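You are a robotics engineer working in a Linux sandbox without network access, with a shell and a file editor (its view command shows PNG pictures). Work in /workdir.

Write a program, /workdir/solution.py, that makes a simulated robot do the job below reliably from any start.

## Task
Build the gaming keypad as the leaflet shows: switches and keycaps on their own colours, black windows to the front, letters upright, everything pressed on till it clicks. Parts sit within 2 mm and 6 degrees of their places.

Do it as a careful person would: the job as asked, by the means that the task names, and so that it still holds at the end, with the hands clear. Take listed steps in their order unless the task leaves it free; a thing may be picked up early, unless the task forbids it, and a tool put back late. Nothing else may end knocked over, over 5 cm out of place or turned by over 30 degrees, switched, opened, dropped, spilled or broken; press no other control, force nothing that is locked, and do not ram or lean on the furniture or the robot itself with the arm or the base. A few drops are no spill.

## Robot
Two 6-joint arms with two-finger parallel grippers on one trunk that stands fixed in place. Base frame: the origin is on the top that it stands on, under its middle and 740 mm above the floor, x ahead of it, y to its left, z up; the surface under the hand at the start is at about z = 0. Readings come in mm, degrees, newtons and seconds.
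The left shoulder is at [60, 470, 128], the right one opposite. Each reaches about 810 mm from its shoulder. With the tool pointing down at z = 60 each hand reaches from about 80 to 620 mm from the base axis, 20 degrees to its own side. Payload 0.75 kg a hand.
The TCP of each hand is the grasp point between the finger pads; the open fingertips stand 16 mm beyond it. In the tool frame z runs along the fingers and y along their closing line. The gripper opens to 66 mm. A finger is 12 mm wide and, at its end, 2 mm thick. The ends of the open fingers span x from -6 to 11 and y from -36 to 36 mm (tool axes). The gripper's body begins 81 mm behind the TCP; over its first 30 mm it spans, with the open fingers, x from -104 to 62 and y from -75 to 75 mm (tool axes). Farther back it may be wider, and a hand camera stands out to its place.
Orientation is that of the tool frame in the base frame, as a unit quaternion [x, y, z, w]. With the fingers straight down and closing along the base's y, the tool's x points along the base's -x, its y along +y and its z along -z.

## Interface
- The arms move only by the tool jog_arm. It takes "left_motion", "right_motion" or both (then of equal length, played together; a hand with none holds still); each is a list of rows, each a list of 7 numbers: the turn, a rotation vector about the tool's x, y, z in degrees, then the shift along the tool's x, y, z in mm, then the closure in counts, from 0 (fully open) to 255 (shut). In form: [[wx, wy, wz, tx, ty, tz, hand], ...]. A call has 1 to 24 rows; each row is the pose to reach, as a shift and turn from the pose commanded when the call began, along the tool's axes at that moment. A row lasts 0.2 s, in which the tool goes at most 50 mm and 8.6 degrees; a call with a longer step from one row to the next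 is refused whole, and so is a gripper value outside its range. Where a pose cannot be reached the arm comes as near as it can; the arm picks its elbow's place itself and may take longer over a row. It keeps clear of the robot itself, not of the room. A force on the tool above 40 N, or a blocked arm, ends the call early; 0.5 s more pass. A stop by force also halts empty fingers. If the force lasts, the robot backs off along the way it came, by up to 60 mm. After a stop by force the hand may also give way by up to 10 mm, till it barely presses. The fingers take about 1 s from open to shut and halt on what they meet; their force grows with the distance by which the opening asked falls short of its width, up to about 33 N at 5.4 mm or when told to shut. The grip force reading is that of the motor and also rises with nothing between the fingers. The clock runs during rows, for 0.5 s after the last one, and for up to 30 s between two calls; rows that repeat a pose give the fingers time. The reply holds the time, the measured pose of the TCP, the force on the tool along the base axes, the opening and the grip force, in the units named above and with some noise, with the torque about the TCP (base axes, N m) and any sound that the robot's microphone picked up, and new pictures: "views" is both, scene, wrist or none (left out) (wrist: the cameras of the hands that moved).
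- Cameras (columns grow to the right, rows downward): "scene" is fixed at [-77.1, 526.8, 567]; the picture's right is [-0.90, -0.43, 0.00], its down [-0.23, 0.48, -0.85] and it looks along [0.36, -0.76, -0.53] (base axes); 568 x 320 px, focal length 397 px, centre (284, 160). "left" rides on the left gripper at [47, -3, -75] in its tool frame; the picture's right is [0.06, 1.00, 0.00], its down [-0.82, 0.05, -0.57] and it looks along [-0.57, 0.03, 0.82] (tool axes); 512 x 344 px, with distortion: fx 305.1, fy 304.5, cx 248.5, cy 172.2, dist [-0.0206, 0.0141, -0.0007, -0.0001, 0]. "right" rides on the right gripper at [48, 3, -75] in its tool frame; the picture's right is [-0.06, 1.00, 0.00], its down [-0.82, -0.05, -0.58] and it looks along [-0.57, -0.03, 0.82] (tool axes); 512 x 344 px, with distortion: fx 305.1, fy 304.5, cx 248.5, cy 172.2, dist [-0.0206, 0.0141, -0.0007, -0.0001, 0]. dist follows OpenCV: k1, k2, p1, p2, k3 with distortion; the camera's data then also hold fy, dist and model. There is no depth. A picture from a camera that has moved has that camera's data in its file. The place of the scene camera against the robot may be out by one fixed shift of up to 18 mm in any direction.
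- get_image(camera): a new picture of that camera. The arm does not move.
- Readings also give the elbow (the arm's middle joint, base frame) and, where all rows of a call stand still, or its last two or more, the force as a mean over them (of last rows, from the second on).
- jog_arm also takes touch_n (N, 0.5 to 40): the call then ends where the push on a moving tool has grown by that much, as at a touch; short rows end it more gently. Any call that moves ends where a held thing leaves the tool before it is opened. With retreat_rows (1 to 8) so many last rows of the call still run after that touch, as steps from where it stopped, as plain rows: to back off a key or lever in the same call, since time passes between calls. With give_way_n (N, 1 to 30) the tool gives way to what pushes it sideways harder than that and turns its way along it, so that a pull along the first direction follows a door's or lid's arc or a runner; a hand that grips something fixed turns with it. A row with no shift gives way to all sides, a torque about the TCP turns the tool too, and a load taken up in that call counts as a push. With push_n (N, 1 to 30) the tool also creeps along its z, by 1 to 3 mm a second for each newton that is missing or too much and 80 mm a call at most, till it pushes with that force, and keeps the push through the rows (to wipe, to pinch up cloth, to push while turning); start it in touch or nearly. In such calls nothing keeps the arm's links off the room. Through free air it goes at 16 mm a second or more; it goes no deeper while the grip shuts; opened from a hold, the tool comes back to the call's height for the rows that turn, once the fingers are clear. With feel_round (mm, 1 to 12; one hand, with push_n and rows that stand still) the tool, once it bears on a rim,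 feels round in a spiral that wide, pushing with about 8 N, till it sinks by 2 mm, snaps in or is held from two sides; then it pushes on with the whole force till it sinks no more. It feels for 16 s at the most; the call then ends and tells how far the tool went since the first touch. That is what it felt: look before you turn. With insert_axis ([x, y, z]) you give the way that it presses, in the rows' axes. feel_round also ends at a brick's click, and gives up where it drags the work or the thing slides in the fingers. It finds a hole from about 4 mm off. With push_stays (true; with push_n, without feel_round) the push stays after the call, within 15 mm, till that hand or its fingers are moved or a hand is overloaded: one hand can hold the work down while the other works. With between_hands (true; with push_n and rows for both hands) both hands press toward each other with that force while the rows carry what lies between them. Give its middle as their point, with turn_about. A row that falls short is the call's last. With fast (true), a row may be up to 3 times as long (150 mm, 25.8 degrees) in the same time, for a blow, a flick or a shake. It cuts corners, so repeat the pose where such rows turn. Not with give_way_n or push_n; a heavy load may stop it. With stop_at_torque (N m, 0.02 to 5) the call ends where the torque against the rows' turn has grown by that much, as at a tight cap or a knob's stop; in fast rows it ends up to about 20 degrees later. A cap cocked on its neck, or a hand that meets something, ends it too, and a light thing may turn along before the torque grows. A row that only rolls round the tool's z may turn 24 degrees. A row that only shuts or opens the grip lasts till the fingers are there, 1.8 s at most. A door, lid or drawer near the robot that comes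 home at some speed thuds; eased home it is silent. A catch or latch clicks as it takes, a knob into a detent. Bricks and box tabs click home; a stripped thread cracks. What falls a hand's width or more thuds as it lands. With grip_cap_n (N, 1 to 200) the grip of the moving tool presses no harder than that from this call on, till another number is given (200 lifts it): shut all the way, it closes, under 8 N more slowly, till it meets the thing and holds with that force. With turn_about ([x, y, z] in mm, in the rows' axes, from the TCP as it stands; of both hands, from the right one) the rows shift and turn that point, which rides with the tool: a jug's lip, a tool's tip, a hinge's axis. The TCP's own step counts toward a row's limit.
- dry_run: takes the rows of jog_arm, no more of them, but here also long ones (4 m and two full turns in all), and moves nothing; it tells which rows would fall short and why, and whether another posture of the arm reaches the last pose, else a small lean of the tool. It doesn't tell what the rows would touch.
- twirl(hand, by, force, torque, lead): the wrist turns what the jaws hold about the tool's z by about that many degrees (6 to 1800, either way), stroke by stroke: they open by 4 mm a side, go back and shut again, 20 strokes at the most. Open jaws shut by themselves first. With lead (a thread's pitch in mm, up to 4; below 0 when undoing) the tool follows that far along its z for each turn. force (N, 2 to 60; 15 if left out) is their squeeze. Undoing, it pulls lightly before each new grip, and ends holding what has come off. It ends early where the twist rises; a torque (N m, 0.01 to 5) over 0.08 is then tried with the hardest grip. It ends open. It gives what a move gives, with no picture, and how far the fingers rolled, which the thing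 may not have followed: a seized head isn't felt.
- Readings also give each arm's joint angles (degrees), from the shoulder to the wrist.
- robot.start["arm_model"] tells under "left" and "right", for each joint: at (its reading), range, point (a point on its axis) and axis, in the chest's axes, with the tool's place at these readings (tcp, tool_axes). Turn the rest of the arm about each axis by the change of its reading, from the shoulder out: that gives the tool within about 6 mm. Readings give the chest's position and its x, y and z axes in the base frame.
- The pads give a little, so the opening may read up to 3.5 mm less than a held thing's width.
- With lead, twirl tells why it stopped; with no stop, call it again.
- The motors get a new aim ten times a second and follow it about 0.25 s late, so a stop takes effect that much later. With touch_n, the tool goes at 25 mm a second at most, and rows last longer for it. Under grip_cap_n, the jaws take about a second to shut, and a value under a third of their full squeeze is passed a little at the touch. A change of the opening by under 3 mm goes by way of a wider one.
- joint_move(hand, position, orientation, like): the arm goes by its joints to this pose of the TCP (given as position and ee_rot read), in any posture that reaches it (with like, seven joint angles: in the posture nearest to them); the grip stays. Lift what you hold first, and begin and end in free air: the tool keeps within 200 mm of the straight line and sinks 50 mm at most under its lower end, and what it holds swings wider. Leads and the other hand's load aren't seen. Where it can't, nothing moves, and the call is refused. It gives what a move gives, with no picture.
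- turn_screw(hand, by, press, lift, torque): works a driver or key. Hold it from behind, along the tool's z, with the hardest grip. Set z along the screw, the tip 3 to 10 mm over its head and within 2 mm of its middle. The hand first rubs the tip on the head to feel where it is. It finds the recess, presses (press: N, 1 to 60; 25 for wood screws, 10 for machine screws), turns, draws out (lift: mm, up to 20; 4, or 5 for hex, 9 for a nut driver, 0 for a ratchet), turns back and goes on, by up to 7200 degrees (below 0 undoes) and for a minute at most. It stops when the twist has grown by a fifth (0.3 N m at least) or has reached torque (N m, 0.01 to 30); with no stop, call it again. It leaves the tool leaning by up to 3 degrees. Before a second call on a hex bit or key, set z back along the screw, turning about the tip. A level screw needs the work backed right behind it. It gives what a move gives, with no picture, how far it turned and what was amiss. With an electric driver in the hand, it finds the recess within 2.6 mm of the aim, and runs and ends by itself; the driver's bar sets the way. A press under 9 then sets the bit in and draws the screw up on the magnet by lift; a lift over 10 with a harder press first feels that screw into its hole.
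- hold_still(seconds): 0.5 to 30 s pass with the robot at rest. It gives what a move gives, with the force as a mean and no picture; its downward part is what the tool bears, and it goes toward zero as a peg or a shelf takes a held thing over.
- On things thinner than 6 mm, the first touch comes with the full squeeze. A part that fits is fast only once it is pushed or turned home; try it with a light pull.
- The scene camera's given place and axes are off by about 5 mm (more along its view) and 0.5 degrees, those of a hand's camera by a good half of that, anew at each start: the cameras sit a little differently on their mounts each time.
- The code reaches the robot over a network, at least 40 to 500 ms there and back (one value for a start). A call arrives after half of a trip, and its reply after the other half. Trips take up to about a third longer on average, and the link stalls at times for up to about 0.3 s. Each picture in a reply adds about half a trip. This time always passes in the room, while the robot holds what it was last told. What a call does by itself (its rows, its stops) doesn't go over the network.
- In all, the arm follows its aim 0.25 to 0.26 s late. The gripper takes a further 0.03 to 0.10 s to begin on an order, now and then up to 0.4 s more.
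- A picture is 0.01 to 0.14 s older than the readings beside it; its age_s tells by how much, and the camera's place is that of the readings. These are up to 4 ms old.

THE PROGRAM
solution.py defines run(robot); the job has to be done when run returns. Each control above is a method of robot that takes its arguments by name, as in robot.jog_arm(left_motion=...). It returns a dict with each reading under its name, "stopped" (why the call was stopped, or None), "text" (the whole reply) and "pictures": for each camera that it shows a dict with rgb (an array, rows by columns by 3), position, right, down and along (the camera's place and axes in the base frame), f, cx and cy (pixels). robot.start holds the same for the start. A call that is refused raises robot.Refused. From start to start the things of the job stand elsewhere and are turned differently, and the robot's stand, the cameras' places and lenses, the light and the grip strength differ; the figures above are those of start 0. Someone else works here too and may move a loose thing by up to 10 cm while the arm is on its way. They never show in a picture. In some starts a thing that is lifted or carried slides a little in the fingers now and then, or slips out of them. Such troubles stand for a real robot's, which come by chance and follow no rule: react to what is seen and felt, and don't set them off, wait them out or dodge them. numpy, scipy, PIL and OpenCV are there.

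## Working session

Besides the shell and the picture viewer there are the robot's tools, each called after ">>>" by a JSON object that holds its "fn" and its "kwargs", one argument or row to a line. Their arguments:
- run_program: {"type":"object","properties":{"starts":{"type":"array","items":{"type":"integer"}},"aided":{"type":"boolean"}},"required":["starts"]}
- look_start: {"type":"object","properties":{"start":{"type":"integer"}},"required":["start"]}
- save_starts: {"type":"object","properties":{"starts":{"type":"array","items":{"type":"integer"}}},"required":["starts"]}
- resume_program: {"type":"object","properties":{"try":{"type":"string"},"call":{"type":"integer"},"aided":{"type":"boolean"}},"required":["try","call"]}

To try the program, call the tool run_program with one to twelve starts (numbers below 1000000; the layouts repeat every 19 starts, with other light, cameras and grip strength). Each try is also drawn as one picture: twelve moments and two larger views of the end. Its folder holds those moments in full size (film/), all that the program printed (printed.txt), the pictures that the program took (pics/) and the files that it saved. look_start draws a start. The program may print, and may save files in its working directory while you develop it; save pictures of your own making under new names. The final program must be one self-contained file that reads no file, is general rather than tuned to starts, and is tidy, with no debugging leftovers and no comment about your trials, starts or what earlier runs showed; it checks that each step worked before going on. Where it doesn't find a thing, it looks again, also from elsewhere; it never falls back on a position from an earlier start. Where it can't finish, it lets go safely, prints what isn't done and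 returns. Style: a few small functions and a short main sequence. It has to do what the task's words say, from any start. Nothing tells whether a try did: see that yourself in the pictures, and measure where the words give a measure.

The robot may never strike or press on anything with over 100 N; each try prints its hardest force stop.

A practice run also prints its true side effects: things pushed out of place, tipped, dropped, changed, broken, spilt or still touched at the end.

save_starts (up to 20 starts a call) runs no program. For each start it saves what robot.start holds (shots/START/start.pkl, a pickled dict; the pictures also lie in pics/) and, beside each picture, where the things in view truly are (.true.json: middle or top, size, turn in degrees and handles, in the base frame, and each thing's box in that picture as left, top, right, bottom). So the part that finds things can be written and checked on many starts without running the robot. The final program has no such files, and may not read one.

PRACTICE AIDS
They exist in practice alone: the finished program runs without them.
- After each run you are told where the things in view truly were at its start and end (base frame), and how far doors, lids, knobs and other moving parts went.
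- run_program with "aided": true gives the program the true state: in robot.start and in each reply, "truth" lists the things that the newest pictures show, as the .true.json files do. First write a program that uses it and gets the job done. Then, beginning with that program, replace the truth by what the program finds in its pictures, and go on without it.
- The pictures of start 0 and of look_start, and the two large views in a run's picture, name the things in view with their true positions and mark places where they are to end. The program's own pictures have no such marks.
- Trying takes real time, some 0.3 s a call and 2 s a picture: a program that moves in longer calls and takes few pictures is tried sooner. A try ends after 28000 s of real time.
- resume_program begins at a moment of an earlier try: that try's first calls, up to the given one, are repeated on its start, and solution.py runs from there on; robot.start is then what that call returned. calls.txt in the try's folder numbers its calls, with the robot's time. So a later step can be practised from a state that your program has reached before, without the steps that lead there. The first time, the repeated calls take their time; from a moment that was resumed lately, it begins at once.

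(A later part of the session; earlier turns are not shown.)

```bash
cd /workdir; cat src/s2*.py src/s3*.py
```

```text
# ---------------------------------------------------------------- the kit

COLOURS = ['red', 'yellow', 'green', 'blue', 'white']
HUES = {'red': 0, 'yellow': 50, 'gold': 43, 'green': 132, 'blue': 222, 'purple': 272}
PAINTS = {'any': (0, 0, 0), 'black': (40, 40, 40), 'white': (215, 215, 220), 'grey': (175, 175, 185), 'dark': (60, 60, 60),
          'red': (190, 42, 40), 'yellow': (225, 190, 35), 'gold': (200, 160, 60), 'green': (42, 150, 65),
          'blue': (42, 88, 200), 'purple': (115, 55, 175)}
TONES = list(PAINTS)
KEY_X = {colour: -50.1 + 19.05 * k for k, colour in enumerate(COLOURS)}
SHAFT_X = 50.0
CASE = np.array([131.2, 46.6])
BOARD = np.array([480.0, 160.0])
LETTERS = {
    'red': [[(-1.4, 4.3), (-3, 3.2), (-3.5, 2), (-3.5, -0.2), (-2.5, -1.8), (-0.8, -2.6), (0.5, -4.2), (2.5, -4.2),
             (2.7, -3.5), (1.4, -3), (1.2, -2.5), (2.2, -1.9), (3.2, -0.6), (3.4, 1.5), (3, 3), (1.9, 4), (0.3, 4.5)],
            [(-1.7, 2.2), (-1.8, 0.1), (-1.3, -0.8), (0, -1.3), (1.4, -0.5), (1.7, 1.5), (1, 2.8), (-0.6, 3.2)]],
    'yellow': [[(-4.4, 3.1), (-2.7, -3.3), (-1.4, -3.3), (0, 1.4), (1.4, -3.3), (2.7, -3.3), (4.4, 3.1), (3.2, 3.1),
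                (2.1, -1.8), (0.7, 3.1), (-0.7, 3.1), (-2.1, -1.8), (-3.2, 3.1)]],
    'green': [[(-3.6, -4.3), (3.5, -4.3), (3.5, -2.8), (-1.7, -2.8), (-1.7, -0.6), (2.8, -0.6), (2.8, 0.85),
               (-1.7, 0.85), (-1.7, 3), (3.2, 3), (3.2, 4.4), (-3.6, 4.4)]],
    'blue': [[(-3.9, 4.3), (-3.9, -4.4), (-2.1, -4.4), (-2.1, -1.2), (0, -1.2), (2, -4.4), (3.9, -4.4), (1.9, -0.8),
              (3.6, 1), (3.2, 3.2), (1.3, 4.3)],
             [(-2.1, 0.4), (0.6, 0.4), (1.7, 1.1), (1.7, 2), (1.1, 2.7), (-2.1, 2.9)]],
    'white': [[(3, 4.1), (-3, 4.1), (-3, -4.1), (-1.5, -4.1), (-1.5, -1), (2.9, -1), (2.9, 0.15), (-1.5, 0.15),
               (-1.5, 3), (3, 3)]],
}


class Kind(NamedTuple):
    """How a kind of part is held and seated. Heights are in the part's own axes."""
    middle: float   # height of the point that is gripped
    tip: float      # height of the fingertips
    seat: float     # height over the plate when it is home
    clear: float    # height over its seat at which it touches nothing


KINDS = {'case': Kind(-5, -8.5, 0, 0), 'switch': Kind(3.5, 2.6, 0, 8), 'cap': Kind(4.6, 1.4, 7.4, 8),
         'frame': Kind(4, 2.6, 0, 20), 'knob': Kind(7.3, 3.8, 8.2, 12)}
ORDER = [f'{colour} {kind}' for kind in ('switch', 'cap') for colour in COLOURS] + ['frame', 'knob']


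def kind_of(name):
    return KINDS[name.split()[-1]]


def seat_of(name):
    """A part's place in the axes of the case."""
    return pose([{**KEY_X, 'frame': 0, 'knob': SHAFT_X}[name.split()[0]], 0, kind_of(name).seat])


def box(width, depth, x=0, y=0, radius=0):
    corners = []
    for k, (sx, sy) in enumerate([(1, 1), (-1, 1), (-1, -1), (1, -1)]):
        for a in np.radians(90 * k + np.array([0, 30, 60, 90] if radius else [0])):
            corners.append([x + sx * (width / 2 - radius) + radius * np.cos(a),
                            y + sy * (depth / 2 - radius) + radius * np.sin(a)])
    return np.array(corners)


def disc(diameter, x=0, sides=12):
    a = np.arange(sides) * 2 * np.pi / sides
    return np.c_[x + diameter / 2 * np.cos(a), diameter / 2 * np.sin(a)]


def at_height(outline, z):
    return np.c_[outline, np.full(len(outline), z)]


def solid(low, z0, high, z1, tone, top=None):
    """The faces of a prism or frustum, the top one last, each as (corners, tone, middle of the solid)."""
    a, b = at_height(low, z0), at_height(high, z1)
    middle = np.r_[low.mean(0), (z0 + z1) / 2]
    sides = [(np.array([a[k - 1], a[k], b[k], b[k - 1]]), tone, middle) for k in range(len(a))]
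    return sides + [(a[::-1], tone, middle), (b, top or tone, middle)]


def block(outline, z0, z1, tone, top=None):
    return solid(outline, z0, outline, z1, tone, top)


def marked(faces, z, marks):
    """Faces with marks (outline, tone) painted on the last solid, at height z."""
    return faces + [(at_height(np.array(outline, float), z), tone, faces[-1][2]) for outline, tone in marks]


def cross(span, bar):
    arm = np.array([[span, -bar], [span, bar], [bar, bar]]) / 2
    return np.vstack([arm @ turn([0, 0, 90 * k])[:2, :2].T for k in range(4)])


def case_faces():
    """The origin lies on top of the plate."""
    faces = marked(block(box(*CASE, radius=5), -16.5, 0, 'dark', 'gold'), 0,
                   [mark for colour, x in KEY_X.items()
                    for mark in ((box(14.4, 14.4, x), 'any'), (box(14, 9, x, -15.55), colour))])
    faces += [(np.insert(box(10.1, 5.2, x, -7.6), 1, -24, axis=1), colour, faces[0][2]) for colour, x in KEY_X.items()]
    return faces + block(disc(9.1, SHAFT_X), 0, 6, 'grey') + block(disc(6, SHAFT_X), 6, 17.2, 'grey')


def switch_faces(colour):
    """The origin lies under the flange, which comes to rest on the plate."""
    housing = marked(solid(box(15.1, 15.1), 1.2, box(12.55, 11.7), 6.9, colour), 6.9,
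                     [(box(7, 5.35), 'grey'), (box(7, 2.05, 0, -4.8), 'black')])
    return (solid(box(12.6, 12.6), -4.7, box(13.5, 13.5), 0, 'white') + block(box(15.1, 15.1), 0, 1.2, 'white')
            + housing + block(cross(3.85, 1.2), 6.9, 10.7, colour))


def cap_faces(colour):
    ink = 'black' if colour in ('yellow', 'white') else 'white'
    faces = marked(solid(box(18, 18), 0, box(15.4, 15.4), 9.2, colour), 10, zip(LETTERS[colour], (ink, colour)))
    return marked(faces, 0, [(cross(3.9, 1)[::-1], 'black')])


def frame_faces():
    outer, window = box(131.7, 47.8, radius=4), box(95.9, 19.3, -12.1)
    ring = np.vstack([outer, outer[:1], window[:1], window[::-1]])
    return marked(block(ring, 0, 7.5, 'purple'), 7.5, [(disc(10.6, SHAFT_X), 'any')])


def knob_faces():
    body = block(disc(19.6, sides=24), 0, 13.8, 'grey')[:-1]
    top = solid(disc(19.6, sides=24), 13.8, disc(18.4, sides=24), 14.6, 'grey', 'white')
    return marked(body + top, 0, [(disc(6)[::-1], 'dark')])


def finger_faces(width, whole):
    """The fingers as a hand's camera sees them: their ends, or (whole) all that they hide."""
    outline = np.array([[8.5, 0.5, 16.8], [-1.15, -0.1, 15.2], [-13.7, 3.26, -20.6], [15.9, 17.3, -20.6]])
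    if whole:
        outline = np.vstack([outline[:2], [[-27.5, 6.96, -60], [-30, 120, -60], [20, 120, -40], [18.1, 22.3, -31.8]]])
    return [(((outline + [0, width / 2, 0]) * [1, side, 1])[::side], 'black', np.zeros(3)) for side in (1, -1)]


class Shape:
    """Flat faces, with points spaced along their edges."""

    def __init__(self, faces, spacing=1.0):
        self.faces, outlines = faces, [face[0] for face in faces]
        self.corners = np.vstack(outlines)
        self.middle = (self.corners.min(0) + self.corners.max(0)) / 2
        ends = np.cumsum([0] + [len(outline) for outline in outlines])
        self.spans = list(map(slice, ends, ends[1:]))
        self.tones = np.array([TONES.index(face[1]) for face in faces])
        self.middles = np.array([face[2] for face in faces])
        self.anchors = np.array([outline[0] for outline in outlines])
        following = np.vstack([np.roll(outline, -1, 0) for outline in outlines])
        self.normals = np.add.reduceat(np.cross(self.corners, following), ends[:-1])
        self.normals /= np.linalg.norm(self.normals, axis=1)[:, None]
        edges = following - self.corners
        lengths = np.linalg.norm(edges, axis=1)
        counts = np.round(lengths / spacing).astype(int)
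        k = np.repeat(np.arange(len(edges)), counts)
        share = np.concatenate([(np.arange(n) + 0.5) / n for n in counts if n])
        self.points = self.corners[k] + edges[k] * share[:, None]
        self.tangents = edges[k] / lengths[k, None]
        self.owners = np.searchsorted(ends[1:], k, side='right')

    def facing(self, eye):
        return ((eye - self.anchors) * self.normals).sum(1) > 0


def keypad_shape(parts):
    """The case with these parts on it."""
    faces = case_faces()
    for name in parts:
        seat = seat_of(name)
        faces += [(carry(seat, corners), tone, carry(seat, middle)) for corners, tone, middle in SHAPES[name].faces]
    return Shape(faces, 1.2)


def hand_shape(width):
    shape = Shape(finger_faces(width, True), 20)
    shape.normals[:], shape.anchors[:] = [0, 0, -1], 0
    return shape


SHAPES = {'case': keypad_shape([]), 'frame': Shape(frame_faces(), 1.5), 'knob': Shape(knob_faces(), 0.7),
          **{colour + ' switch': Shape(switch_faces(colour), 0.7) for colour in COLOURS},
          **{colour + ' cap': Shape(cap_faces(colour), 0.7) for colour in COLOURS}}


# ---------------------------------------------------------------- pictures

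def brightness(rgb):
    return np.maximum(np.maximum(rgb[..., 0], rgb[..., 1]), rgb[..., 2])


def magnitude(rgb):
    return np.sqrt(rgb ** 2 @ np.float32([1, 1, 1]) / 3)


def blurred(image, sigma):
    return cv2.GaussianBlur(image, (0, 0), sigma)


def clearness(slope, kernel):
    """How clearly a slope stands out from the gentlest near it, from 0 to 1."""
    sharp = slope - cv2.erode(slope, kernel)
    return sharp / (sharp + 4)


def likeness(rgb, tone):
    """How much each pixel looks like a tone, from 0 to 1."""
    r, g, b, top = rgb[..., 0], rgb[..., 1], rgb[..., 2], brightness(rgb)
    strength = (top + brightness(-rgb)) / (top + 12)
    if tone in HUES:
        hue = np.degrees(np.arctan2(1.732 * (g - b), 2 * r - g - b))
        like = ramp(np.abs((hue - HUES[tone] + 180) % 360 - 180), 30, 16) * ramp(strength, 0.25, 0.42)
        return np.maximum(like, ramp(np.minimum(r, g), 215, 235)) if tone == 'gold' else like
    if tone == 'black':
        return ramp(top, 130, 70)
    return ramp(strength, 0.55, 0.3)


def grown(mask, margin):
    """A mask made wider by so many pixels, or narrower."""
    kernel = cv2.getStructuringElement(cv2.MORPH_ELLIPSE, (2 * abs(margin) + 1,) * 2)
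    return (cv2.dilate if margin > 0 else cv2.erode)(mask.astype(np.uint8), kernel) > 0


def pixels_of(mask):
    return np.argwhere(mask)[:, ::-1]


def warmth(rgb):
    return (rgb[..., 0] - rgb[..., 2]) / (rgb[..., 0] + rgb[..., 2] + 10)


class Sight(NamedTuple):
    """A pose found in a picture. Its scores go from 0 to 1."""
    pose: np.ndarray
    score: float = 0    # how well its edge points suit
    count: int = 0      # their number
    rim: float = 0      # how well the weakest sides of its outline suit
    look: float = 0     # how well all else suits

    @property
    def trust(self):
        return self.look + 0.4 * self.score

    @property
    def weight(self):
        return (self.score - 0.3) * self.count ** 0.5 if self.count else -np.inf


class View:
    """An undistorted picture, the pose of its camera, and the shapes that stand in front of all else."""

    def __init__(self, picture, eye, cover=(), gains=1):
        self.eye, self.cover, self.known = eye, list(cover), []
        self.focus = np.array([picture['f'], picture.get('fy', picture['f'])])
        self.centre = np.array([picture['cx'], picture['cy']])
        self.size = picture['rgb'].shape[1::-1]
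        K = np.r_[np.c_[np.diag(self.focus), self.centre], [[0, 0, 1]]]
        maps = cv2.initUndistortRectifyMap(K, np.array(picture.get('dist', [0] * 5), float), None, K, self.size,
                                           cv2.CV_32FC1)
        self.rgb = cv2.remap(picture['rgb'].astype(np.float32), *maps, cv2.INTER_CUBIC,
                             borderMode=cv2.BORDER_REPLICATE).clip(0, 255) * np.float32(gains)
        self.open = ~self.mask(self.cover, 4)

    def project(self, points):
        c = (points - self.eye[:3, 3]) @ self.eye[:3, :3]
        return c[..., :2] / np.maximum(c[..., 2:], 5) * self.focus + self.centre

    def on_level(self, pixels, z):
        """Where the rays through these pixels come down to height z."""
        rays = np.insert((np.asarray(pixels) - self.centre) / self.focus, 2, 1, axis=-1) @ self.eye[:3, :3].T
        return self.eye[:3, 3] + rays * (z - self.eye[2, 3]) / np.minimum(rays[..., 2:], -0.05)

    def mask(self, items, margin):
        return grown(self.draw(items)[0][::2, ::2] > 0, margin)

    def shown(self, points):
        """The share of these points that lie in the picture and not behind the fingers."""
        pixels = self.project(points).astype(np.float32)[None]
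        return cv2.remap(self.open.astype(np.uint8), pixels, None, cv2.INTER_NEAREST).mean()

    @cached_property
    def smooth(self):
        return blurred(self.rgb, 0.7)

    @cached_property
    def ground(self):
        """The picture as it would be with only the known things in it. Hidden pixels count for neither side."""
        labels, tones, normals = self.draw(self.known)
        labels = labels[::2, ::2]
        free = self.open & ~grown(labels > 0, 2)
        rgb = np.where(free[..., None], self.smooth.clip(0, 255), np.indices(free.shape).sum(0)[..., None] % 2 * 255)
        reach = int(26 * self.focus[0] / max(self.eye[2, 3], 90))
        ground = cv2.medianBlur(rgb.astype(np.uint8), 2 * reach + 1).astype(np.float32)
        shades = (27 * tones + np.round(normals + 1) @ [9, 3, 1])[labels]
        shown = (labels > 0) & self.open
        for shade in np.unique(shades[shown]):
            where = shown & (shades == shade)
            ground[where] = np.median(self.smooth[where], axis=0)
        return blurred(ground, 1)

    def draw(self, items):
        """Which face shows at each half pixel (later items cover earlier ones), and the faces' tones and normals."""
        labels = np.zeros((self.size[1] * 2, self.size[0] * 2), np.uint16)
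        tones, normals, first = [[0]], [[0, 0, 0]], 1
        for shape, T in items:
            eye = carry(inv(T), self.eye[:3, 3])
            corners = np.round((self.project(carry(T, shape.corners)) * 2 + 0.5) * 16).astype(np.int32)
            order = np.lexsort(-np.abs(shape.middles - eye).round(1).T)
            for k in order[shape.facing(eye)[order]].tolist():
                cv2.fillPoly(labels, [corners[shape.spans[k]]], first + k, shift=4)
            first += len(shape.tones)
            tones.append(shape.tones)
            normals.append(shape.normals @ T[:3, :3].T)
        return labels, np.concatenate(tones), np.vstack(normals)

    def edges(self, shape, T, behind=()):
        """The edge points that should show: each one's place on the shape, pixel, outward normal and two tones."""
        labels, tones, normals = self.draw([*behind, (shape, T), *self.cover])
        first = 1 + sum(len(other.tones) for other, _ in behind)
        last = first + len(shape.tones)
        pixels = self.project(carry(T, shape.points))
        along = self.project(carry(T, shape.points + 0.1 * shape.tangents)) - pixels
        out = along[:, ::-1] * [-1, 1] / (np.linalg.norm(along, axis=1)[:, None] + 1e-9)
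        inside = ((pixels > 3) & (pixels < np.array(self.size) - 4)).all(1)
        probes = pixels[:, None] + out[:, None] * np.array([-1.7, -0.8, 0.8, 1.7])[:, None]
        probes = np.round(probes * 2 + 0.5).astype(int) * inside[:, None, None]
        seen = labels[probes[..., 1], probes[..., 0]].astype(int)
        own, tone, mine = shape.owners + first, tones[seen], (seen >= first) & (seen < last)
        keep = (inside & shape.facing(carry(inv(T), self.eye[:3, 3]))[shape.owners] & mine[:, 1]
                & ((normals[seen[:, 1]] * normals[own]).sum(1) > 0.85) & (tone[:, 1] == tones[own])
                & (tone[:, 0] == tone[:, 1]) & (seen[:, 2:] < last).all(1)
                & ((tone[:, 2] != tone[:, 1]) | ~mine[:, 2]))
        return shape.points[keep], pixels[keep], out[keep], tone[keep, 1], (tone[:, 2] * (tone[:, 2] == tone[:, 3]))[keep]

    def match(self, pixels, out, inner, outer, reach):
        """For each edge point, how far along its normal the picture has an edge of its tones, and how surely."""
        steps = np.arange(-reach - 4, reach + 4.01, 0.5)
        probes = pixels[:, None] + out[:, None] * steps[:, None]
        line = sum(cv2.remap(self.rgb, (probes + out[:, None, ::-1] * [k, -k]).astype(np.float32), None,
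                             cv2.INTER_LINEAR, borderMode=cv2.BORDER_REPLICATE) for k in (-0.8, 0, 0.8)) / 3
        slope = magnitude(line[:, 5:-3] - line[:, 3:-5])
        suit = clearness(slope, np.ones((1, 9)))
        within, without = line[:, 1:-7], line[:, 7:-1]
        for tones, near, others, far in ((inner, within, outer, without), (outer, without, inner, within)):
            for tone in set(tones) - {0}:
                rows, name = tones == tone, TONES[tone]
                suit[rows] *= 0.1 + 0.9 * likeness(near[rows], name)
                if name == 'black':
                    suit[rows] *= 0.05 + 0.95 * ramp((brightness(far[rows]) + 5) / (brightness(near[rows]) + 5), 1.15, 1.8)
                elif name in HUES:
                    suit[rows] *= 1 - 0.6 * likeness(far[rows], name) * (others[rows, None] <= TONES.index('dark'))
        suit[:, 1:-1] *= (slope[:, 1:-1] >= slope[:, :-2]) & (slope[:, 1:-1] > slope[:, 2:])
        i, j = np.arange(len(suit)), (suit * np.exp(-(steps[4:-4] / reach) ** 2))[:, 4:-4].argmax(1) + 4
        left, top, right = slope[i, j - 1], slope[i, j], slope[i, j + 1]
        return steps[j + 4] + np.clip(0.25 * (right - left) / (2 * top - left - right + 1e-6), -0.25, 0.25), suit[i, j]

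    @cached_property
    def ridges(self):
        """For eight directions, how clearly the picture has an edge across each at or next to each pixel."""
        dx, dy = (cv2.Sobel(self.smooth, cv2.CV_32F, k, 1 - k) / 8 for k in (1, 0))
        slopes = np.array([magnitude(dx * np.cos(a) + dy * np.sin(a)) for a in np.float32(np.arange(8) * np.pi / 8)])
        steepest = slopes.max(0) + 1e-3
        clear = clearness(steepest, np.ones((5, 5))) * (steepest / cv2.dilate(steepest, np.ones((3, 3)))) ** 4 * self.open
        return np.array([blurred(cv2.dilate(clear * ramp(slope / steepest, 0.85, 0.96), np.ones((3, 3))), 0.8)
                         for slope in slopes])

    def slide(self, shape, T, reach, behind=()):
        """T shifted across the picture, by up to reach pixels, to where the shape's edges suit best."""
        points, pixels, out, _, _ = self.edges(shape, T, behind)
        if len(points) < 12:
            return Sight(T)
        shifts = np.mgrid[-reach:reach + 1:2, -reach:reach + 1:2].reshape(2, -1)
        shifts = shifts[:, np.hypot(*shifts) <= reach]
        bins = np.round(np.arctan2(out[:, 1], out[:, 0]) * 8 / np.pi).astype(int) % 8
        cells = (bins * self.size[1] + np.round(pixels[:, 1]).astype(int)) * self.size[0] + np.round(pixels[:, 0]).astype(int)
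        scores = self.ridges.take(cells + (shifts[1] * self.size[0] + shifts[0])[:, None], mode='clip').mean(1)
        depth = carry(inv(self.eye) @ T, points)[:, 2].mean()
        return Sight(pose(self.eye[:3, :2] @ (shifts[:, scores.argmax()] / self.focus * depth)) @ T, scores.max(), len(out))

    def fit(self, shape, T, spread, behind=(), prior=None, axes=np.eye(3), reaches=(7, 4, 3, 2)):
        """The pose near T that suits the picture best; spread tells how far it may lie from the prior, along axes."""
        prior, axes = T if prior is None else prior, np.kron(np.eye(2), axes)
        stiffness = axes @ np.diag(1 / np.array(spread, float) ** 2) @ axes.T
        for reach in reaches:
            points, pixels, out, inner, outer = self.edges(shape, T, behind)
            if len(points) < 12:
                return Sight(T)
            shift, suit = self.match(pixels, out, inner, outer, reach)
            goal = (pixels * out).sum(1) + shift
            for _ in range(4):
                places = carry(T, points)
                c = carry(inv(self.eye), places)
                miss = goal - (self.project(places) * out).sum(1)
                g = out * self.focus / c[:, 2:]
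                g = np.c_[g, -(g * c[:, :2]).sum(1) / c[:, 2]] @ self.eye[:3, :3].T
                J = np.c_[g, np.radians(np.cross(places - T[:3, 3], g))]
                weights = suit / (miss ** 2 + (0.3 * reach) ** 2)
                T = moved(T, np.linalg.solve(J.T @ (J * weights[:, None]) + stiffness,
                                             J.T @ (weights * miss) + stiffness @ offset(prior, T)))
        support = ramp(suit, 0.1, 0.5) * np.exp(-(miss / 0.9) ** 2)
        sides = (disc(2, sides=8) @ out.T).clip(0) ** 4 * (outer == 0)
        return Sight(T, support.mean(), len(points), np.sort(sides @ support / (sides.sum(1) + 1e-3))[:3].mean())

    def scale(self, point):
        """Pixels to the millimetre at a point."""
        return self.focus[0] / max(carry(inv(self.eye), point)[2], 60)

    def resemblance(self, shape, T):
        """The share of what stands out round a small thing that a shaded drawing of it explains, and its brightness."""
        middle, shown = carry(T, shape.middle), self.shown(carry(T, shape.points))
        if shown < 0.8:
            return 0, 1
        centre, scale = self.project(middle), self.scale(middle)
        (u0, v0), (u1, v1) = (np.clip(centre + side * 17 * scale, 0, self.size).astype(int) for side in (-1, 1))
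        weights = ramp(np.linalg.norm(np.mgrid[u0:u1, v0:v1].T - centre, axis=-1) / scale, 17, 13) * self.open[v0:v1, u0:u1]
        labels, tones, normals = self.draw([(shape, T)])
        paints = np.array(list(PAINTS.values()))[tones]
        table = np.float32(np.hstack([paints, *(paints * n[:, None] for n in normals.T), np.sign(tones)[:, None]]))
        drawing = cv2.resize(table[labels[2 * v0:2 * v1, 2 * u0:2 * u1]], None, fx=0.5, fy=0.5)
        *shades, cover = np.split(blurred(drawing, 1.1), [3, 6, 9, 12], axis=-1)
        ground, rgb, halo = self.ground[v0:v1, u0:u1], self.smooth[v0:v1, u0:u1], blurred(cover, 3.4 * scale)[..., None]
        layers = blurred(np.dstack([rgb - ground, rgb - (1 - cover) * ground, *shades, (1 - halo) * shades[0],
                                    halo * (1 - cover) * ground]), 0.4 * scale)
        layers = ((layers - 0.7 * blurred(layers, 2.2 * scale)) * weights[..., None]).astype(float)
        odd, seen, *A = (layer.ravel() for layer in np.dsplit(layers, 8))
        rest = seen - np.linalg.solve(np.inner(A, A) + 1e3 * np.eye(6), np.dot(A, seen)) @ A
        return ((1 - rest @ rest / (odd @ odd + 9 * (weights ** 2).sum())) * shown,
                ((rgb + 5) * cover).sum() / ((ground + 5) * cover).sum())

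    def best(self, shape, guesses, reach, spread, behind=(), axes=np.eye(3), tries=4):
        """The best sight of a shape near any of these poses, of which only the most promising are fitted."""
        slid = [(self.slide(shape, T, reach, behind), T) for T in guesses]
        slid.sort(key=lambda pair: -pair[0].score * pair[0].count ** 0.25)
        sights = [self.fit(shape, sight.pose, spread, behind, T, axes, (4, 3, 2)) for sight, T in slid[:tries]]
        return max(sights, key=lambda sight: sight.weight, default=Sight(pose()))
```

```bash
cd /workdir; cat src/s4*.py
```

```text
# ---------------------------------------------------------------- the arms

JOINTS = [0, 1, 3, 4, 5, 6]
LEADS = np.array([[-0.25, -1.5, -0.65, -0.25, -0.25, -0.4],    # aim minus angle of each joint, on its way down
                  [0.25, 0.1, 0.2, 0.25, 0.25, 0.4]])          # and on its way up
STIFFNESS = np.array([3000, 3700, 3700, 1500, 1500, 800])      # N mm per degree
MOUNTS = {'left': pose([47.5, -2.85, -75.1], turn([-28.11, -26.44, 83.62])),
          'right': pose([47.5, 2.85, -75.2], turn([-26.89, -28.51, 90.21]))}
TRUNK = np.vstack([at_height(np.zeros((40, 2)), np.linspace(0, 400, 40)), at_height(disc(60), 25), at_height(disc(36), 62)])
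PLINTH = np.vstack([at_height(disc(196, sides=60), z) for z in (20, 41, 62)])
MAX_REACH = 560


class Setback(Exception):
    """A step did not go as planned."""


def fingertips(tool, width):
    return carry(tool, [[x, y * width / 2, 16] for x in (-3, 9) for y in (-1, 1)])


def body_room(tool, points):
    """How far the gripper's body and camera stay clear of these points."""
    x, y, z = carry(inv(tool), points).T
    gaps = np.array([np.abs(x + 21) - 83, np.abs(y) - 75, z + 70])
    return (np.linalg.norm(gaps.clip(0), axis=0) + gaps.max(0).clip(None, 0)).min()


def finger_room(tool, width, points):
    """How far the fingers, open to this width, and the gap between them stay clear of these points."""
    x, y, z = carry(inv(tool), points).T
    back = 17 - z
    return np.max([np.abs(x - 3) - 6 - 0.3 * back, np.abs(y) - width / 2 - 2 - 0.45 * back, -back], axis=0).min()


class Chain:
    """The kinematics of an arm."""

    def __init__(self, start, side):
        model, chest = start['arm_model'][side], np.round(start['chest position'])
        self.at, self.range = np.array(model['at'])[JOINTS], np.array(model['range'])[JOINTS]
        self.points, self.axes = np.array(model['point'])[JOINTS] + chest, np.array(model['axis'])[JOINTS]
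        self.axes /= np.linalg.norm(self.axes, axis=1)[:, None]
        self.home = pose(model['tcp'] + chest, Rotation.from_matrix(np.array(model['tool_axes']).T).as_matrix())

    def forward(self, q):
        """The tool's pose and its change for a degree of each joint."""
        T, points, axes = np.eye(4), [], []
        for point, axis, angle in zip(self.points, self.axes, q - self.at):
            points.append(carry(T, point))
            axes.append(T[:3, :3] @ axis)
            R = turn(axis * angle)
            T = T @ pose(point - R @ point, R)
        T = T @ self.home
        return T, np.c_[np.radians(np.cross(axes, T[:3, 3] - points)), axes].T

    def inverse(self, T, q):
        for _ in range(40):
            reached, J = self.forward(q)
            miss = offset(T, reached)
            if np.abs(miss).max() < 1e-3:
                break
            step = np.linalg.solve(J.T @ J + 1e-4 * np.eye(6), J.T @ miss)
            q = q + step * min(1, 20 / np.abs(step).max())
        return q


class Arm:
    """One arm. Its joints are soft and read a little wrong: both are learnt and made up for."""

    def __init__(self, robot, side):
        self.robot, self.side, self.sign = robot, side, 1 if side == 'left' else -1
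        self.chain, self.mount, self.gains = Chain(robot.start, side), MOUNTS[side], 1
        self.shoulder = self.chain.points[0, :2]
        self.body, self.barred = np.vstack([TRUNK, PLINTH + [*self.shoulder, 0]]), []
        self.error, self.leads = np.zeros(6), LEADS.copy()
        self.closure, self.clicked, self.parked, self.other = 0, False, False, None
        self.load, self.held = None, pose()
        self.read(robot.start)
        self.aim = self.q

    def read(self, reply):
        self.reply, self.width = reply, reply[self.side + '_width']
        T = pose(reply[self.side + '_position'], Rotation.from_quat(reply[self.side + '_ee_rot']).as_matrix())
        self.q = self.chain.inverse(T, np.array(reply[self.side + '_joint angles'])[JOINTS])
        self.listen(reply)

    def listen(self, reply):
        """A part snaps on, and may pop off again."""
        heard = str(reply.get('heard'))
        self.clicked = (self.clicked or 'snap' in heard) and 'pop' not in heard

    def tool_at(self, q):
        return self.chain.forward(q + self.error)[0]

    @property
    def tool(self):
        return self.tool_at(self.q)

    @property
    def carried(self):
        return self.tool @ self.held

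    def distance(self, points):
        return np.linalg.norm(points[..., :2] - self.shoulder, axis=-1)

    def joints_for(self, T):
        x, y = T[:2, 3] - self.shoulder
        bearing = np.degrees(np.arctan2(y, x))
        guess = np.array([-self.sign * bearing, 10, 90, 0, 70, self.sign * (yaw_of(T @ DOWN) - bearing)])
        return wrapped(self.chain.inverse(T, guess) - self.error).clip(*(self.chain.range + [4, -4]).T)

    def reaches(self, T):
        """Whether the tool can be at T, clear of the robot, with the elbow bent and no joint near its stop."""
        if (not 170 < self.distance(T[:3, 3]) < MAX_REACH + 30 or body_room(T, self.body) < 24
                or any((np.abs(offset(inv(other) @ T, pose())) < [12, 12, 60, 10, 10, 10]).all() for other in self.barred)):
            return False
        q = self.joints_for(T)
        return bool(np.abs(offset(T, self.tool_at(q))).max() < 0.1 and q[2] > 30 and q[4] > 12
                    and (np.abs(q - self.chain.range.mean(1)) < np.ptp(self.chain.range, axis=1) / 2 - 6).all())

    def lead(self, q, way):
        """How far each joint's aim has to be ahead for its sag and, going up (way 1) or down (-1), its friction."""
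        down, up = self.leads - [[0, 0.0036 * (self.distance(self.tool_at(q)[:3, 3]) - 450), 0, 0, 0, 0], [0] * 6]
        return (up + down) / 2 + way * (up - down) / 2

    def play(self, aims, pace=None):
        """Aims the joints at these angles, with as many rows between them as it takes to keep to pace (mm a row)."""
        rows = []
        for last, aim in zip([self.aim, *aims], aims):
            speeds = np.array([self.chain.forward(q)[1] @ (aim - last) for q in np.linspace(last, aim, 5)])
            count = np.linalg.norm(speeds.reshape(5, 2, 3), axis=2).max(0) / [pace or 40, 7.8]
            rows += list(np.linspace(last, aim, int(count.max()) + 2)[1:])
        for first in range(0, len(rows), 24):
            origin, batch = inv(self.chain.forward(self.aim)[0]), rows[first:first + 24]
            steps = [origin @ self.chain.forward(aim)[0] for aim in batch]
            motion = [[*turn_of(T[:3, :3]).tolist(), *T[:3, 3].tolist(), self.closure] for T in steps]
            try:
                self.read(self.robot.jog_arm(**{self.side + '_motion': motion}))
            except self.robot.Refused as why:
                raise Setback(why)
            self.aim = self.q if self.reply['stopped'] else batch[-1]
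            if self.reply['stopped']:
                raise Setback(self.reply['stopped'])
            if self.load and self.width < 4:
                raise Setback('it has slipped out of the fingers')

    def follow(self, stops, pace, learn=0.4):
        """Takes the joints through these angles, and learns from how far they fall short."""
        aims, q, way = [], self.q, np.zeros(6)
        for stop in stops:
            way, q = np.where(np.abs(stop - q) > 0.08, np.sign(stop - q), way), stop
            aims.append(q + self.lead(q, way))
        last = aims[-2] if len(aims) > 1 else self.aim
        share = min(1, 1.2 * pace / (np.linalg.norm(offset(self.tool_at(last), self.tool_at(aims[-1]))) + 1e-6))
        self.play(aims[:-1] + [aims[-1] + (last - aims[-1]) * share * left for left in (0.7, 0.25, 0, 0)], pace)
        short, goal = q - self.q, self.tool_at(q)
        if 'out of reach' in self.reply['text'] and np.linalg.norm(offset(goal, self.tool)[:3]) > 5:
            self.aim = self.q + self.lead(self.q, 0)
            self.barred.append(goal)
            raise Setback(f'the {self.side} arm cannot get there')
        if learn and np.abs(short).max() > 2.5:
            self.aim = self.q + self.lead(self.q, way)
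        else:
            self.leads += learn * short.clip(-0.6, 0.6) * [way < 0, way > 0]
            middle, band = self.leads.mean(0), (self.leads[1] - self.leads[0]) / (LEADS[1] - LEADS[0])
            self.leads = middle + (LEADS - LEADS.mean(0)) * band.clip(0.3, 2)

    def go(self, *goals, pace=15, learn=0):
        self.follow([self.joints_for(T) for T in goals], pace, learn)

    def lowest(self, q):
        """How far down the fingers and their load come at these joint angles."""
        tool = self.tool_at(q)
        corners = carry(tool @ self.held, SHAPES[self.load].corners) if self.load else tool[:3, 3]
        return np.vstack([corners, fingertips(tool, self.width)])[:, 2].min()

    def travel(self, goal, height, pace=40):
        """Takes the tool to a far pose: up till all of it clears this height, wide of the trunk, and down again."""
        ends = [self.tool, goal]
        if apart(*ends) < 25 and np.abs(offset(*ends)[3:]).max() < 20:
            return self.follow([self.joints_for(goal)], min(pace, 20))
        rises = np.array([max(0, height + 22 - T[2, 3]) for T in ends])
        swings = [max(0, 150 - T[0, 3]) * (abs(T[1, 3]) < 170) / self.distance(T[:3, 3]) for T in ends]
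        for _ in range(3):
            first, last = (self.joints_for(raised(T, rise)) for T, rise in zip(ends, rises))
            stops = [first, *(q - np.degrees([swing, 0, 0, 0, 0, 0]) for q, swing in zip((first, last), swings)), last]
            rises = rises + max(0, height - min(map(self.lowest, np.vstack(np.linspace(stops[:-1], stops[1:], 9)))))
        stops.append(self.joints_for(goal))
        self.follow([q for q, last in zip(stops, [self.q, *stops]) if np.abs(q - last).max() > 0.01], pace)

    def creep(self, goal, within):
        """Comes down on a pose slowly and from one side, so that friction acts the same way each time."""
        axis = -goal[:3, 2]
        above, aside = (self.joints_for(pose(axis * rise) @ goal) for rise in (12, 22))
        for attempt in range(4):
            start = [self.joints_for(pose(axis * 12) @ self.tool)] * int(axis @ offset(self.tool, goal)[:3] < 10)
            self.follow([*start, aside + [0.5, 0, 0, 0.7, 0, 1], above, self.joints_for(goal)], 7, 0.75)
            if (np.abs(carry(inv(goal), self.tool[:3, 3])) < np.array(within) * (1 + 0.25 * attempt)).all():
                break

    def touch_down(self, most):
        """Goes on down in small steps till the tool is lightly borne. Returns whether it is."""
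        free = self.reply[self.side + '_wrist_force'][2]
        for _ in range(most // 2):
            self.play([self.aim + self.joints_for(raised(self.tool, -2)) - self.q] * 2)
            if self.reply[self.side + '_wrist_force'][2] > free + 4.5:
                return True
        return False

    def bear(self, force):
        """Pushes along the fingers with this force (N) from where the tool is."""
        T, J = self.chain.forward(self.q + self.error)
        self.play([self.q + self.lead(self.q, 0) + np.degrees(J[:3].T @ T[:3, 2] * force) / STIFFNESS], 3 if force else 8)

    def rise(self, height):
        """Goes straight up till the fingers and their load clear this height."""
        if self.lowest(self.q) < height - 5:
            self.go(raised(self.tool, height + 5 - self.lowest(self.q)), pace=25)

    def back_off(self, distance):
        self.go(self.tool @ pose([0, 0, -distance]), pace=12)

    def set_opening(self, width):
        self.closure = int(np.clip(255 * (1 - width / 66), 0, 255))

    def grip(self, width):
        self.set_opening(width)
        self.play([self.aim])

    def park(self):
        if not self.parked:
            self.travel(level(230, 330 * self.sign, 200, -40 * self.sign) @ DOWN, 130)
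            self.parked = True

    def set_out(self, goal, height):
        """Travels, with open fingers if they are empty, the other arm being out of the way."""
        self.other.park()
        self.parked = False
        if apart(self.tool, goal) > 25:
            self.rise(height)
        self.set_opening(0 if self.load else 66)
        self.travel(goal, height)

    def shoot(self):
        reply = self.robot.get_image(camera=self.side)
        self.listen(reply)
        return reply['pictures'][self.side], self.q, self.width

    def view(self, shot):
        picture, q, width = shot
        tool = self.tool_at(q)
        return View(picture, tool @ self.mount, [(hand_shape(width), tool)], self.gains)

    def look(self):
        return self.view(self.shoot())
```

```bash
cd /workdir; cat src/s5*.py
```

```text
# ---------------------------------------------------------------- getting one's bearings

def in_area(points):
    return (points[..., 0] > 0) & (points[..., 0] < 450) & (np.abs(points[..., 1]) < 420)


def find_mount(arm, shots):
    """Where the camera sits on the hand, from the open fingers in its pictures."""
    steps = []
    for picture, _, width in shots:
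        view, fingers = View(picture, arm.mount), Shape(finger_faces(width, False))
        sight = view.fit(fingers, view.slide(fingers, pose(), 30).pose, [4, 4, 4, 0.3, 0.3, 0.3], prior=pose(),
                         reaches=(12, 8, 5, 3, 2))
        steps.append(offset(sight.pose, pose()))
    return inv(moved(pose(), np.median(steps, axis=0))) @ arm.mount


def white_balance(views):
    """The gains that bring white halfway between the cool table and the warm board."""
    colours = []
    for view in views:
        pixels = pixels_of(view.open)[::7]
        u, v = pixels[in_area(view.on_level(pixels, 0))].T
        colours.append(cv2.blur(view.rgb, (5, 5))[v, u])
    rgb = np.vstack(colours)
    rgb = rgb[(rgb.min(1) > 0.55 * rgb.max(1)) & (rgb.min(1) > 50) & (rgb.max(1) < 245)]
    warm = warmth(rgb) > np.percentile(warmth(rgb), [10, 90]).mean()
    white = np.median(rgb[warm], axis=0) + np.median(rgb[~warm], axis=0)
    return white.mean() / white


def board_pixels(view):
    """The pixels that show the board, and those on its rim."""
    rgb = blurred(view.rgb, 1.2)
    warm, plain = warmth(rgb), view.open & (rgb.min(-1) > 0.65 * rgb.max(-1)) & (rgb.min(-1) > 55)
    board, table = (grown(grown(plain & (sign * warm > 0.03), -4), 4) for sign in (1, -1))
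    rim = (warm > 0) & grown(warm <= 0, 1) & grown(board, 5) & grown(table, 5) & view.open
    return [pixels[in_area(view.on_level(pixels, 6))] for pixels in (pixels_of(board), pixels_of(rim)[::3])]


def over_board(board, points):
    """How far inside the board's rim these points lie."""
    return (BOARD / 2 - np.abs(carry(inv(board), points)[..., :2])).min(-1)


def find_board(shots):
    """The board's pose. Its rim also tells by how much the joints of both arms read wrong."""
    grid, rims = np.zeros((110, 220), bool), []
    for arm in shots:
        for shot in shots[arm]:
            view = arm.view(shot)
            board, rim = board_pixels(view)
            grid[tuple((view.on_level(board, 6)[:, :2] // 4 + [0, 110]).astype(int).T)] = True
            rims.append((arm, shot[1], view, rim))
    cells = np.argwhere(grown(grown(grown(grid, 2), -8), 6)) * 4.0 + [2, -438]
    if len(cells) < 2000:
        raise Setback('the board is not to be seen')
    along = np.linalg.eigh(np.cov(cells.T))[1][:, 1]

    def misses(x, scale):
        board, gaps = level(x[0], x[1], 0, x[2]), []
        for arm, error in zip(shots, x[3:].reshape(2, 6)):
            arm.error = error
        for arm, q, view, rim in rims:
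            view.eye = arm.tool_at(q) @ arm.mount
            gaps.extend(np.maximum(*(over_board(board, view.on_level(rim, z)) for z in (1, 6))))
        return np.r_[np.sign(gaps) * scale * np.sqrt(np.log1p(np.square(gaps) / scale ** 2)),
                     x[3:] * np.tile([4, 4, 4, 2, 2, 2], 2)]

    x = np.r_[np.percentile(cells, [3, 97], axis=0).mean(0), np.degrees(np.arctan2(*along[::-1])) % 180 - 180, [0] * 12]
    for scale in (15, 4, 1.5):
        x = least_squares(misses, x, args=(scale,), max_nfev=15).x
    if np.median(np.abs(misses(x, 1.5))) > 1:
        raise Setback('the rim of the board is unclear')
    return level(x[0], x[1], 0, x[2])


# ---------------------------------------------------------------- finding the parts

SMALL = [name for name in ORDER if name != 'frame']
GRID = np.insert(np.mgrid[0:450:1.5, -420:420:1.5].transpose(1, 2, 0), 2, 10, axis=2)
CLEAR = (np.hypot(GRID[..., 0], GRID[..., 1]) > 68) & (np.hypot(GRID[..., 0] - 60, np.abs(GRID[..., 1]) - 470) > 150)

LOOSE = (5, 5, 2, 5, 5, 10)
ASKEW = [(25, 0), (50, 0), (30, 45), (60, 45), (72, 0), (95, 45), (125, 0), (130, 45), (152, 0)]    # tilt and roll
HOLE = Shape([(at_height(disc(6)[::-1], 0), 'dark', np.zeros(3))], 0.7)
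UPENDED = pose([0, 0, 14.6], turn([180, 0, 0]))
FOOT = at_height(np.vstack([disc(d, sides=40) for d in (40, 70, 100)]), 45)
LEAFLET = np.array([[x, 95 + 0.73 * z, z] for x in range(-300, 301, 12) for z in range(0, 270, 12)])  # in the board's axes
RESTS = at_height(np.mgrid[-66:67:6, 20:69:6].reshape(2, -1).T, 13)


def spots(view):
    """The pixels at which something small stands out from what lies round it."""
    odd = np.abs((view.smooth + 20) / (view.ground + 20) - 1).max(-1)
    pixels = view.project(GRID).astype(np.float32)
    near = np.linalg.norm(GRID - view.eye[:3, 3], axis=-1) < 1.75 * view.eye[2, 3] + 30
    odd = cv2.remap((ramp(odd, 0.03, 0.2) * view.open).astype(np.float32), pixels, None, cv2.INTER_LINEAR) * near
    peaks = blurred(odd, 4) - blurred(odd, 12)
    return pixels[(peaks == cv2.dilate(peaks, np.ones((9, 9)))) & (peaks > 0.17) & near & CLEAR]


def names_at(view, pixel, radius):
    """The small parts whose colour shows round a pixel."""
    patch = cv2.getRectSubPix(view.rgb, (2 * radius + 1,) * 2, tuple(map(float, pixel)))
    shares = {colour: likeness(patch, colour).mean() for colour in COLOURS}
    shares['white'] = shares['knob'] = (shares['white'] - 0.7) * (np.median(patch) > 65)
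    return [name for name in SMALL if shares[name.split()[0]] > 0.06]


def lying_at(view, name, pixel, floor, tilt, yaws, roll=0):
    """The poses of a small part, rolled about its own z and then tilted, whose middle shows at a pixel."""
    T = pose(R=turn([tilt, 0, 0])) @ level(*-SHAPES[name].middle, roll)
    middle = view.on_level(pixel, floor - carry(T, SHAPES[name].corners)[:, 2].min())
    return [level(*middle, yaw) @ T for yaw in yaws]


def best_spin(view, name, T):
    """The best sight of a switch or cap among its quarter turns. Tipped ones are rare, and white ones not dark."""
    sights = []
    for spin in (0, 90, 180, 270):
        sight = view.fit(SHAPES[name], T @ level(0, 0, 0, spin), (1, 1, 0.5, 2, 2, 3), view.known, reaches=(3, 2))
        look, light = view.resemblance(SHAPES[name], sight.pose)
        doubt = 0.1 * (tilt_of(T) > 50) + 0.6 * ramp(light, 0.85, 0.55) * ('white' in name)
        sights.append(sight._replace(look=look - doubt))
    return max(sights, key=lambda sight: sight.trust)


def find_key(view, name, pixel, floor, tipped, askew):
    """The best sight of a switch or cap at a pixel: upright, tipped on its side or head, or askew against something."""
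    families = [[(0, 0)]] + tipped * [[(95, 0)], [(180, 0)]] + askew * [ASKEW[:4], ASKEW[4:]]
    sights, reach = [], 2 * int(6 * view.scale(view.on_level(pixel, floor)))
    for family in families:
        guesses = [T for tilt, roll in family for T in lying_at(view, name, pixel, floor, tilt, range(0, 360, 15), roll)]
        sight = view.best(SHAPES[name], guesses, reach, LOOSE, view.known, tries=3 + len(family))
        sights.append(best_spin(view, name, sight.pose) if sight.score > 0.3 else sight)
    return max(sights, key=lambda sight: sight.trust)


def find_knob(view, bench, pixel, floor, tipped):
    """The best sight of the knob at a pixel: upright, leaning off a step or on its side. Its outline counts most."""
    shape, scale = SHAPES['knob'], view.scale(view.on_level(pixel, floor))
    guesses = [(T, 1) for T in lying_at(view, 'knob', pixel, floor, 0, [0])]
    if tipped:
        guesses += [(T, 1) for T in lying_at(view, 'knob', pixel, floor, 90, range(0, 180, 15))]
        guesses += [(T, 6) for T in lying_at(view, 'knob', pixel, floor, 25, range(0, 360, 30))
                    if np.diff(bench.floor(carry(T, [[0, 0, 55], [0, 0, -40]]))) > 0]
    sights = [view.best(shape, [T], 2 * int(8 * scale), (5, 5, 2, tilt, tilt, 8), view.known) for T, tilt in guesses]
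    sights = [sight._replace(look=view.resemblance(shape, sight.pose)[0])
              for sight in sorted(sights, key=lambda sight: -sight.score - sight.rim)[:4]]
    last = bench.last.get('knob', pose())
    sight = max(sights, key=lambda sight: sight.score + sight.rim + 0.5 * sight.look
                + 0.1 * (sight.pose[:3, 2] @ last[:3, 2]) ** 8 - 0.04 * ramp(tilt_of(sight.pose), 5, 15))
    look = (0.05 + 0.35 * sight.look + 0.7 * sight.rim + 0.18 * ramp(scale, 1.3, 2.3)) * (sight.look > 0)
    return sight._replace(pose=hole_down(view, sight.pose, last), look=look)


def hole_down(view, T, last):
    """The knob's pose with its z away from the hole. Where neither end shows, it is taken to lie as it last did."""
    toward = carry(inv(T), view.eye[:3, 3]) - SHAPES['knob'].middle
    if abs(toward[2]) < 0.25 * np.linalg.norm(toward):
        return T if T[:3, 2] @ last[:3, 2] >= 0 else T @ UPENDED
    T = T @ UPENDED if toward[2] > 0 else T
    return T if view.fit(HOLE, T, (0.5,) * 6, reaches=(3, 2)).score > 0.45 else T @ UPENDED


def slabs(view, tone, z):
    """The poses that the case or the frame may have, from patches of its colour at height z."""
    mask = grown(grown((likeness(view.rgb, tone) > 0.5) & view.open, 4), -4)
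    count, labels = cv2.connectedComponents(mask.astype(np.uint8))
    poses = []
    for label in np.flatnonzero(np.bincount(labels.ravel()) > 300)[1:]:
        points = view.on_level(pixels_of(labels == label), z)
        middle, size, angle = cv2.minAreaRect(points[:, :2].astype(np.float32))
        for quarter in range(4):
            missing = CASE - (size[::-1] if quarter % 2 else size)
            if in_area(np.array(middle)) and missing.min() > -25 and missing[0] < 95 and missing[1] < 28:
                shifts = [[0] if gap < 12 else [-gap / 2, gap / 2] for gap in missing]
                poses += [level(*middle, z, angle + 90 * quarter) @ pose([x, y, 0]) for x in shifts[0] for y in shifts[1]]
    return poses


class Bench:
    """What is known of the things on the table."""

    def __init__(self, board):
        self.board, self.site = board, None
        self.built, self.keypad = [], SHAPES['case']
        self.places, self.merits, self.last, self.mirages = {}, {}, {}, []

    def shape(self, name):
        return self.keypad if name == 'case' else SHAPES[name]

    def add(self, name):
        self.built.append(name)
        self.keypad = keypad_shape(self.built)

    def put(self, name, T, merit=1):
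        self.places[name], self.merits[name], self.last[name] = T, merit, T

    def forget(self, name):
        return self.places.pop(name, None)

    def doubt(self, name):
        """Forgets where a thing is, and will be slower to believe that it is there."""
        self.mirages.append((name, self.places.pop(name, self.last[name])))

    def points(self, but):
        """Points on all the things but one. A case that is lost from sight may still be where it was."""
        places = {name: self.last[name] for name in self.last if name != but and name in ('case', *self.places)}
        return np.vstack([np.zeros((1, 3)), *(carry(T, self.shape(name).points) for name, T in places.items())])

    def obstacles(self, but):
        return np.vstack([self.points(but), FOOT, carry(self.board, LEAFLET)])

    def travel_height(self):
        return self.points(None)[:, 2].max() + 20

    def on_slab(self, name, points, margin=0):
        return name in self.places and (np.abs(carry(inv(self.places[name]), points)[..., :2]) < CASE / 2 + margin).all(-1)

    def floor(self, points, but=None):
        """The height of what lies under these points: the table, the board, the frame or the case."""
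        heights = 6.0 * (over_board(self.board, points) > 0)
        for name, top in (('case', 7.5 * ('frame' in self.built)), ('frame', 7.5)):
            if name != but and name in self.places:
                heights = np.where(self.on_slab(name, points), self.places[name][2, 3] + top, heights)
        return heights

    def note(self, name, T, merit):
        """Takes T as a thing's place, unless a better sight stands against it."""
        rivals = [other for other, place in self.places.items()
                  if other == name or name in SMALL and other in SMALL and apart(T, place) < 10]
        if in_area(T[:3, 3]) and all(self.merits[other] < merit for other in rivals):
            for other in rivals:
                self.forget(other)
            self.put(name, T, merit)

    def see_slab(self, view, name):
        top = 7.5 * (name == 'frame' or 'frame' in self.built)
        heights = [20 + top] if name == 'case' else [21, 10, 33, 44]
        guesses = [raised(T, -top) for z in heights for T in slabs(view, 'purple' if top else 'gold', z)]
        guesses += [self.last[name]] if name in self.last else []
        sight = view.best(self.shape(name), guesses, 20, (10, 10, 3, 3, 3, 6))
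        if sight.count > 100 and sight.score > 0.42:
            self.note(name, sight.pose, sight.weight / 10)
            return [(self.shape(name), sight.pose)]
        return []

    def see_small(self, view, pixel, wanted):
        """Finds out what shows at a pixel. The wanted part is also looked for tipped over, and on the keypad."""
        point = view.on_level(pixel, 25)
        aloft = any(self.on_slab(name, point, 3) for name in ('case', 'frame'))
        crowded = any(self.on_slab(name, point, 22) for name in ('case', 'frame'))
        point = point if aloft else view.on_level(pixel, 10)
        names = [name for name in names_at(view, pixel, int(7 * view.scale(point))) if name not in self.built]
        if names and (wanted in names or not aloft):
            floor = float(self.floor(point))
            sights = {name: find_knob(view, self, pixel, floor, name == wanted) if name == 'knob'
                      else find_key(view, name, pixel, floor, name == wanted, name == wanted and crowded) for name in names}
            name = max(sights, key=lambda name: sights[name].trust)
            T, trust = sights[name].pose, sights[name].trust
            trust -= 0.08 * sum(name == other and apart(T, place) < 12 for other, place in self.mirages)
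            if trust > 0.85:
                self.note(name, T, trust + 0.15 * ramp(view.scale(point), 1.1, 2.3))

    def observe(self, view, wanted=None):
        """Notes where the things in a picture are: all of them, or the wanted one and its neighbours."""
        hand, frame = view.cover, [] if 'frame' in self.built else self.see_slab(view, 'frame')
        view.cover = frame + hand
        view.known, view.cover = self.see_slab(view, 'case') + frame, hand
        pixels = list(spots(view))
        if wanted in SMALL and wanted in self.last:
            middle = carry(self.last[wanted], [SHAPES[wanted].middle])
            pixels = list(view.project(middle))[:int(view.shown(middle))] + pixels
        for pixel in pixels:
            near = wanted in self.places and carry(self.places[wanted], self.shape(wanted).corners)
            if near is False or np.linalg.norm(near - view.on_level(pixel, 10), axis=1).min() < 65:
                self.see_small(view, pixel, wanted)
```

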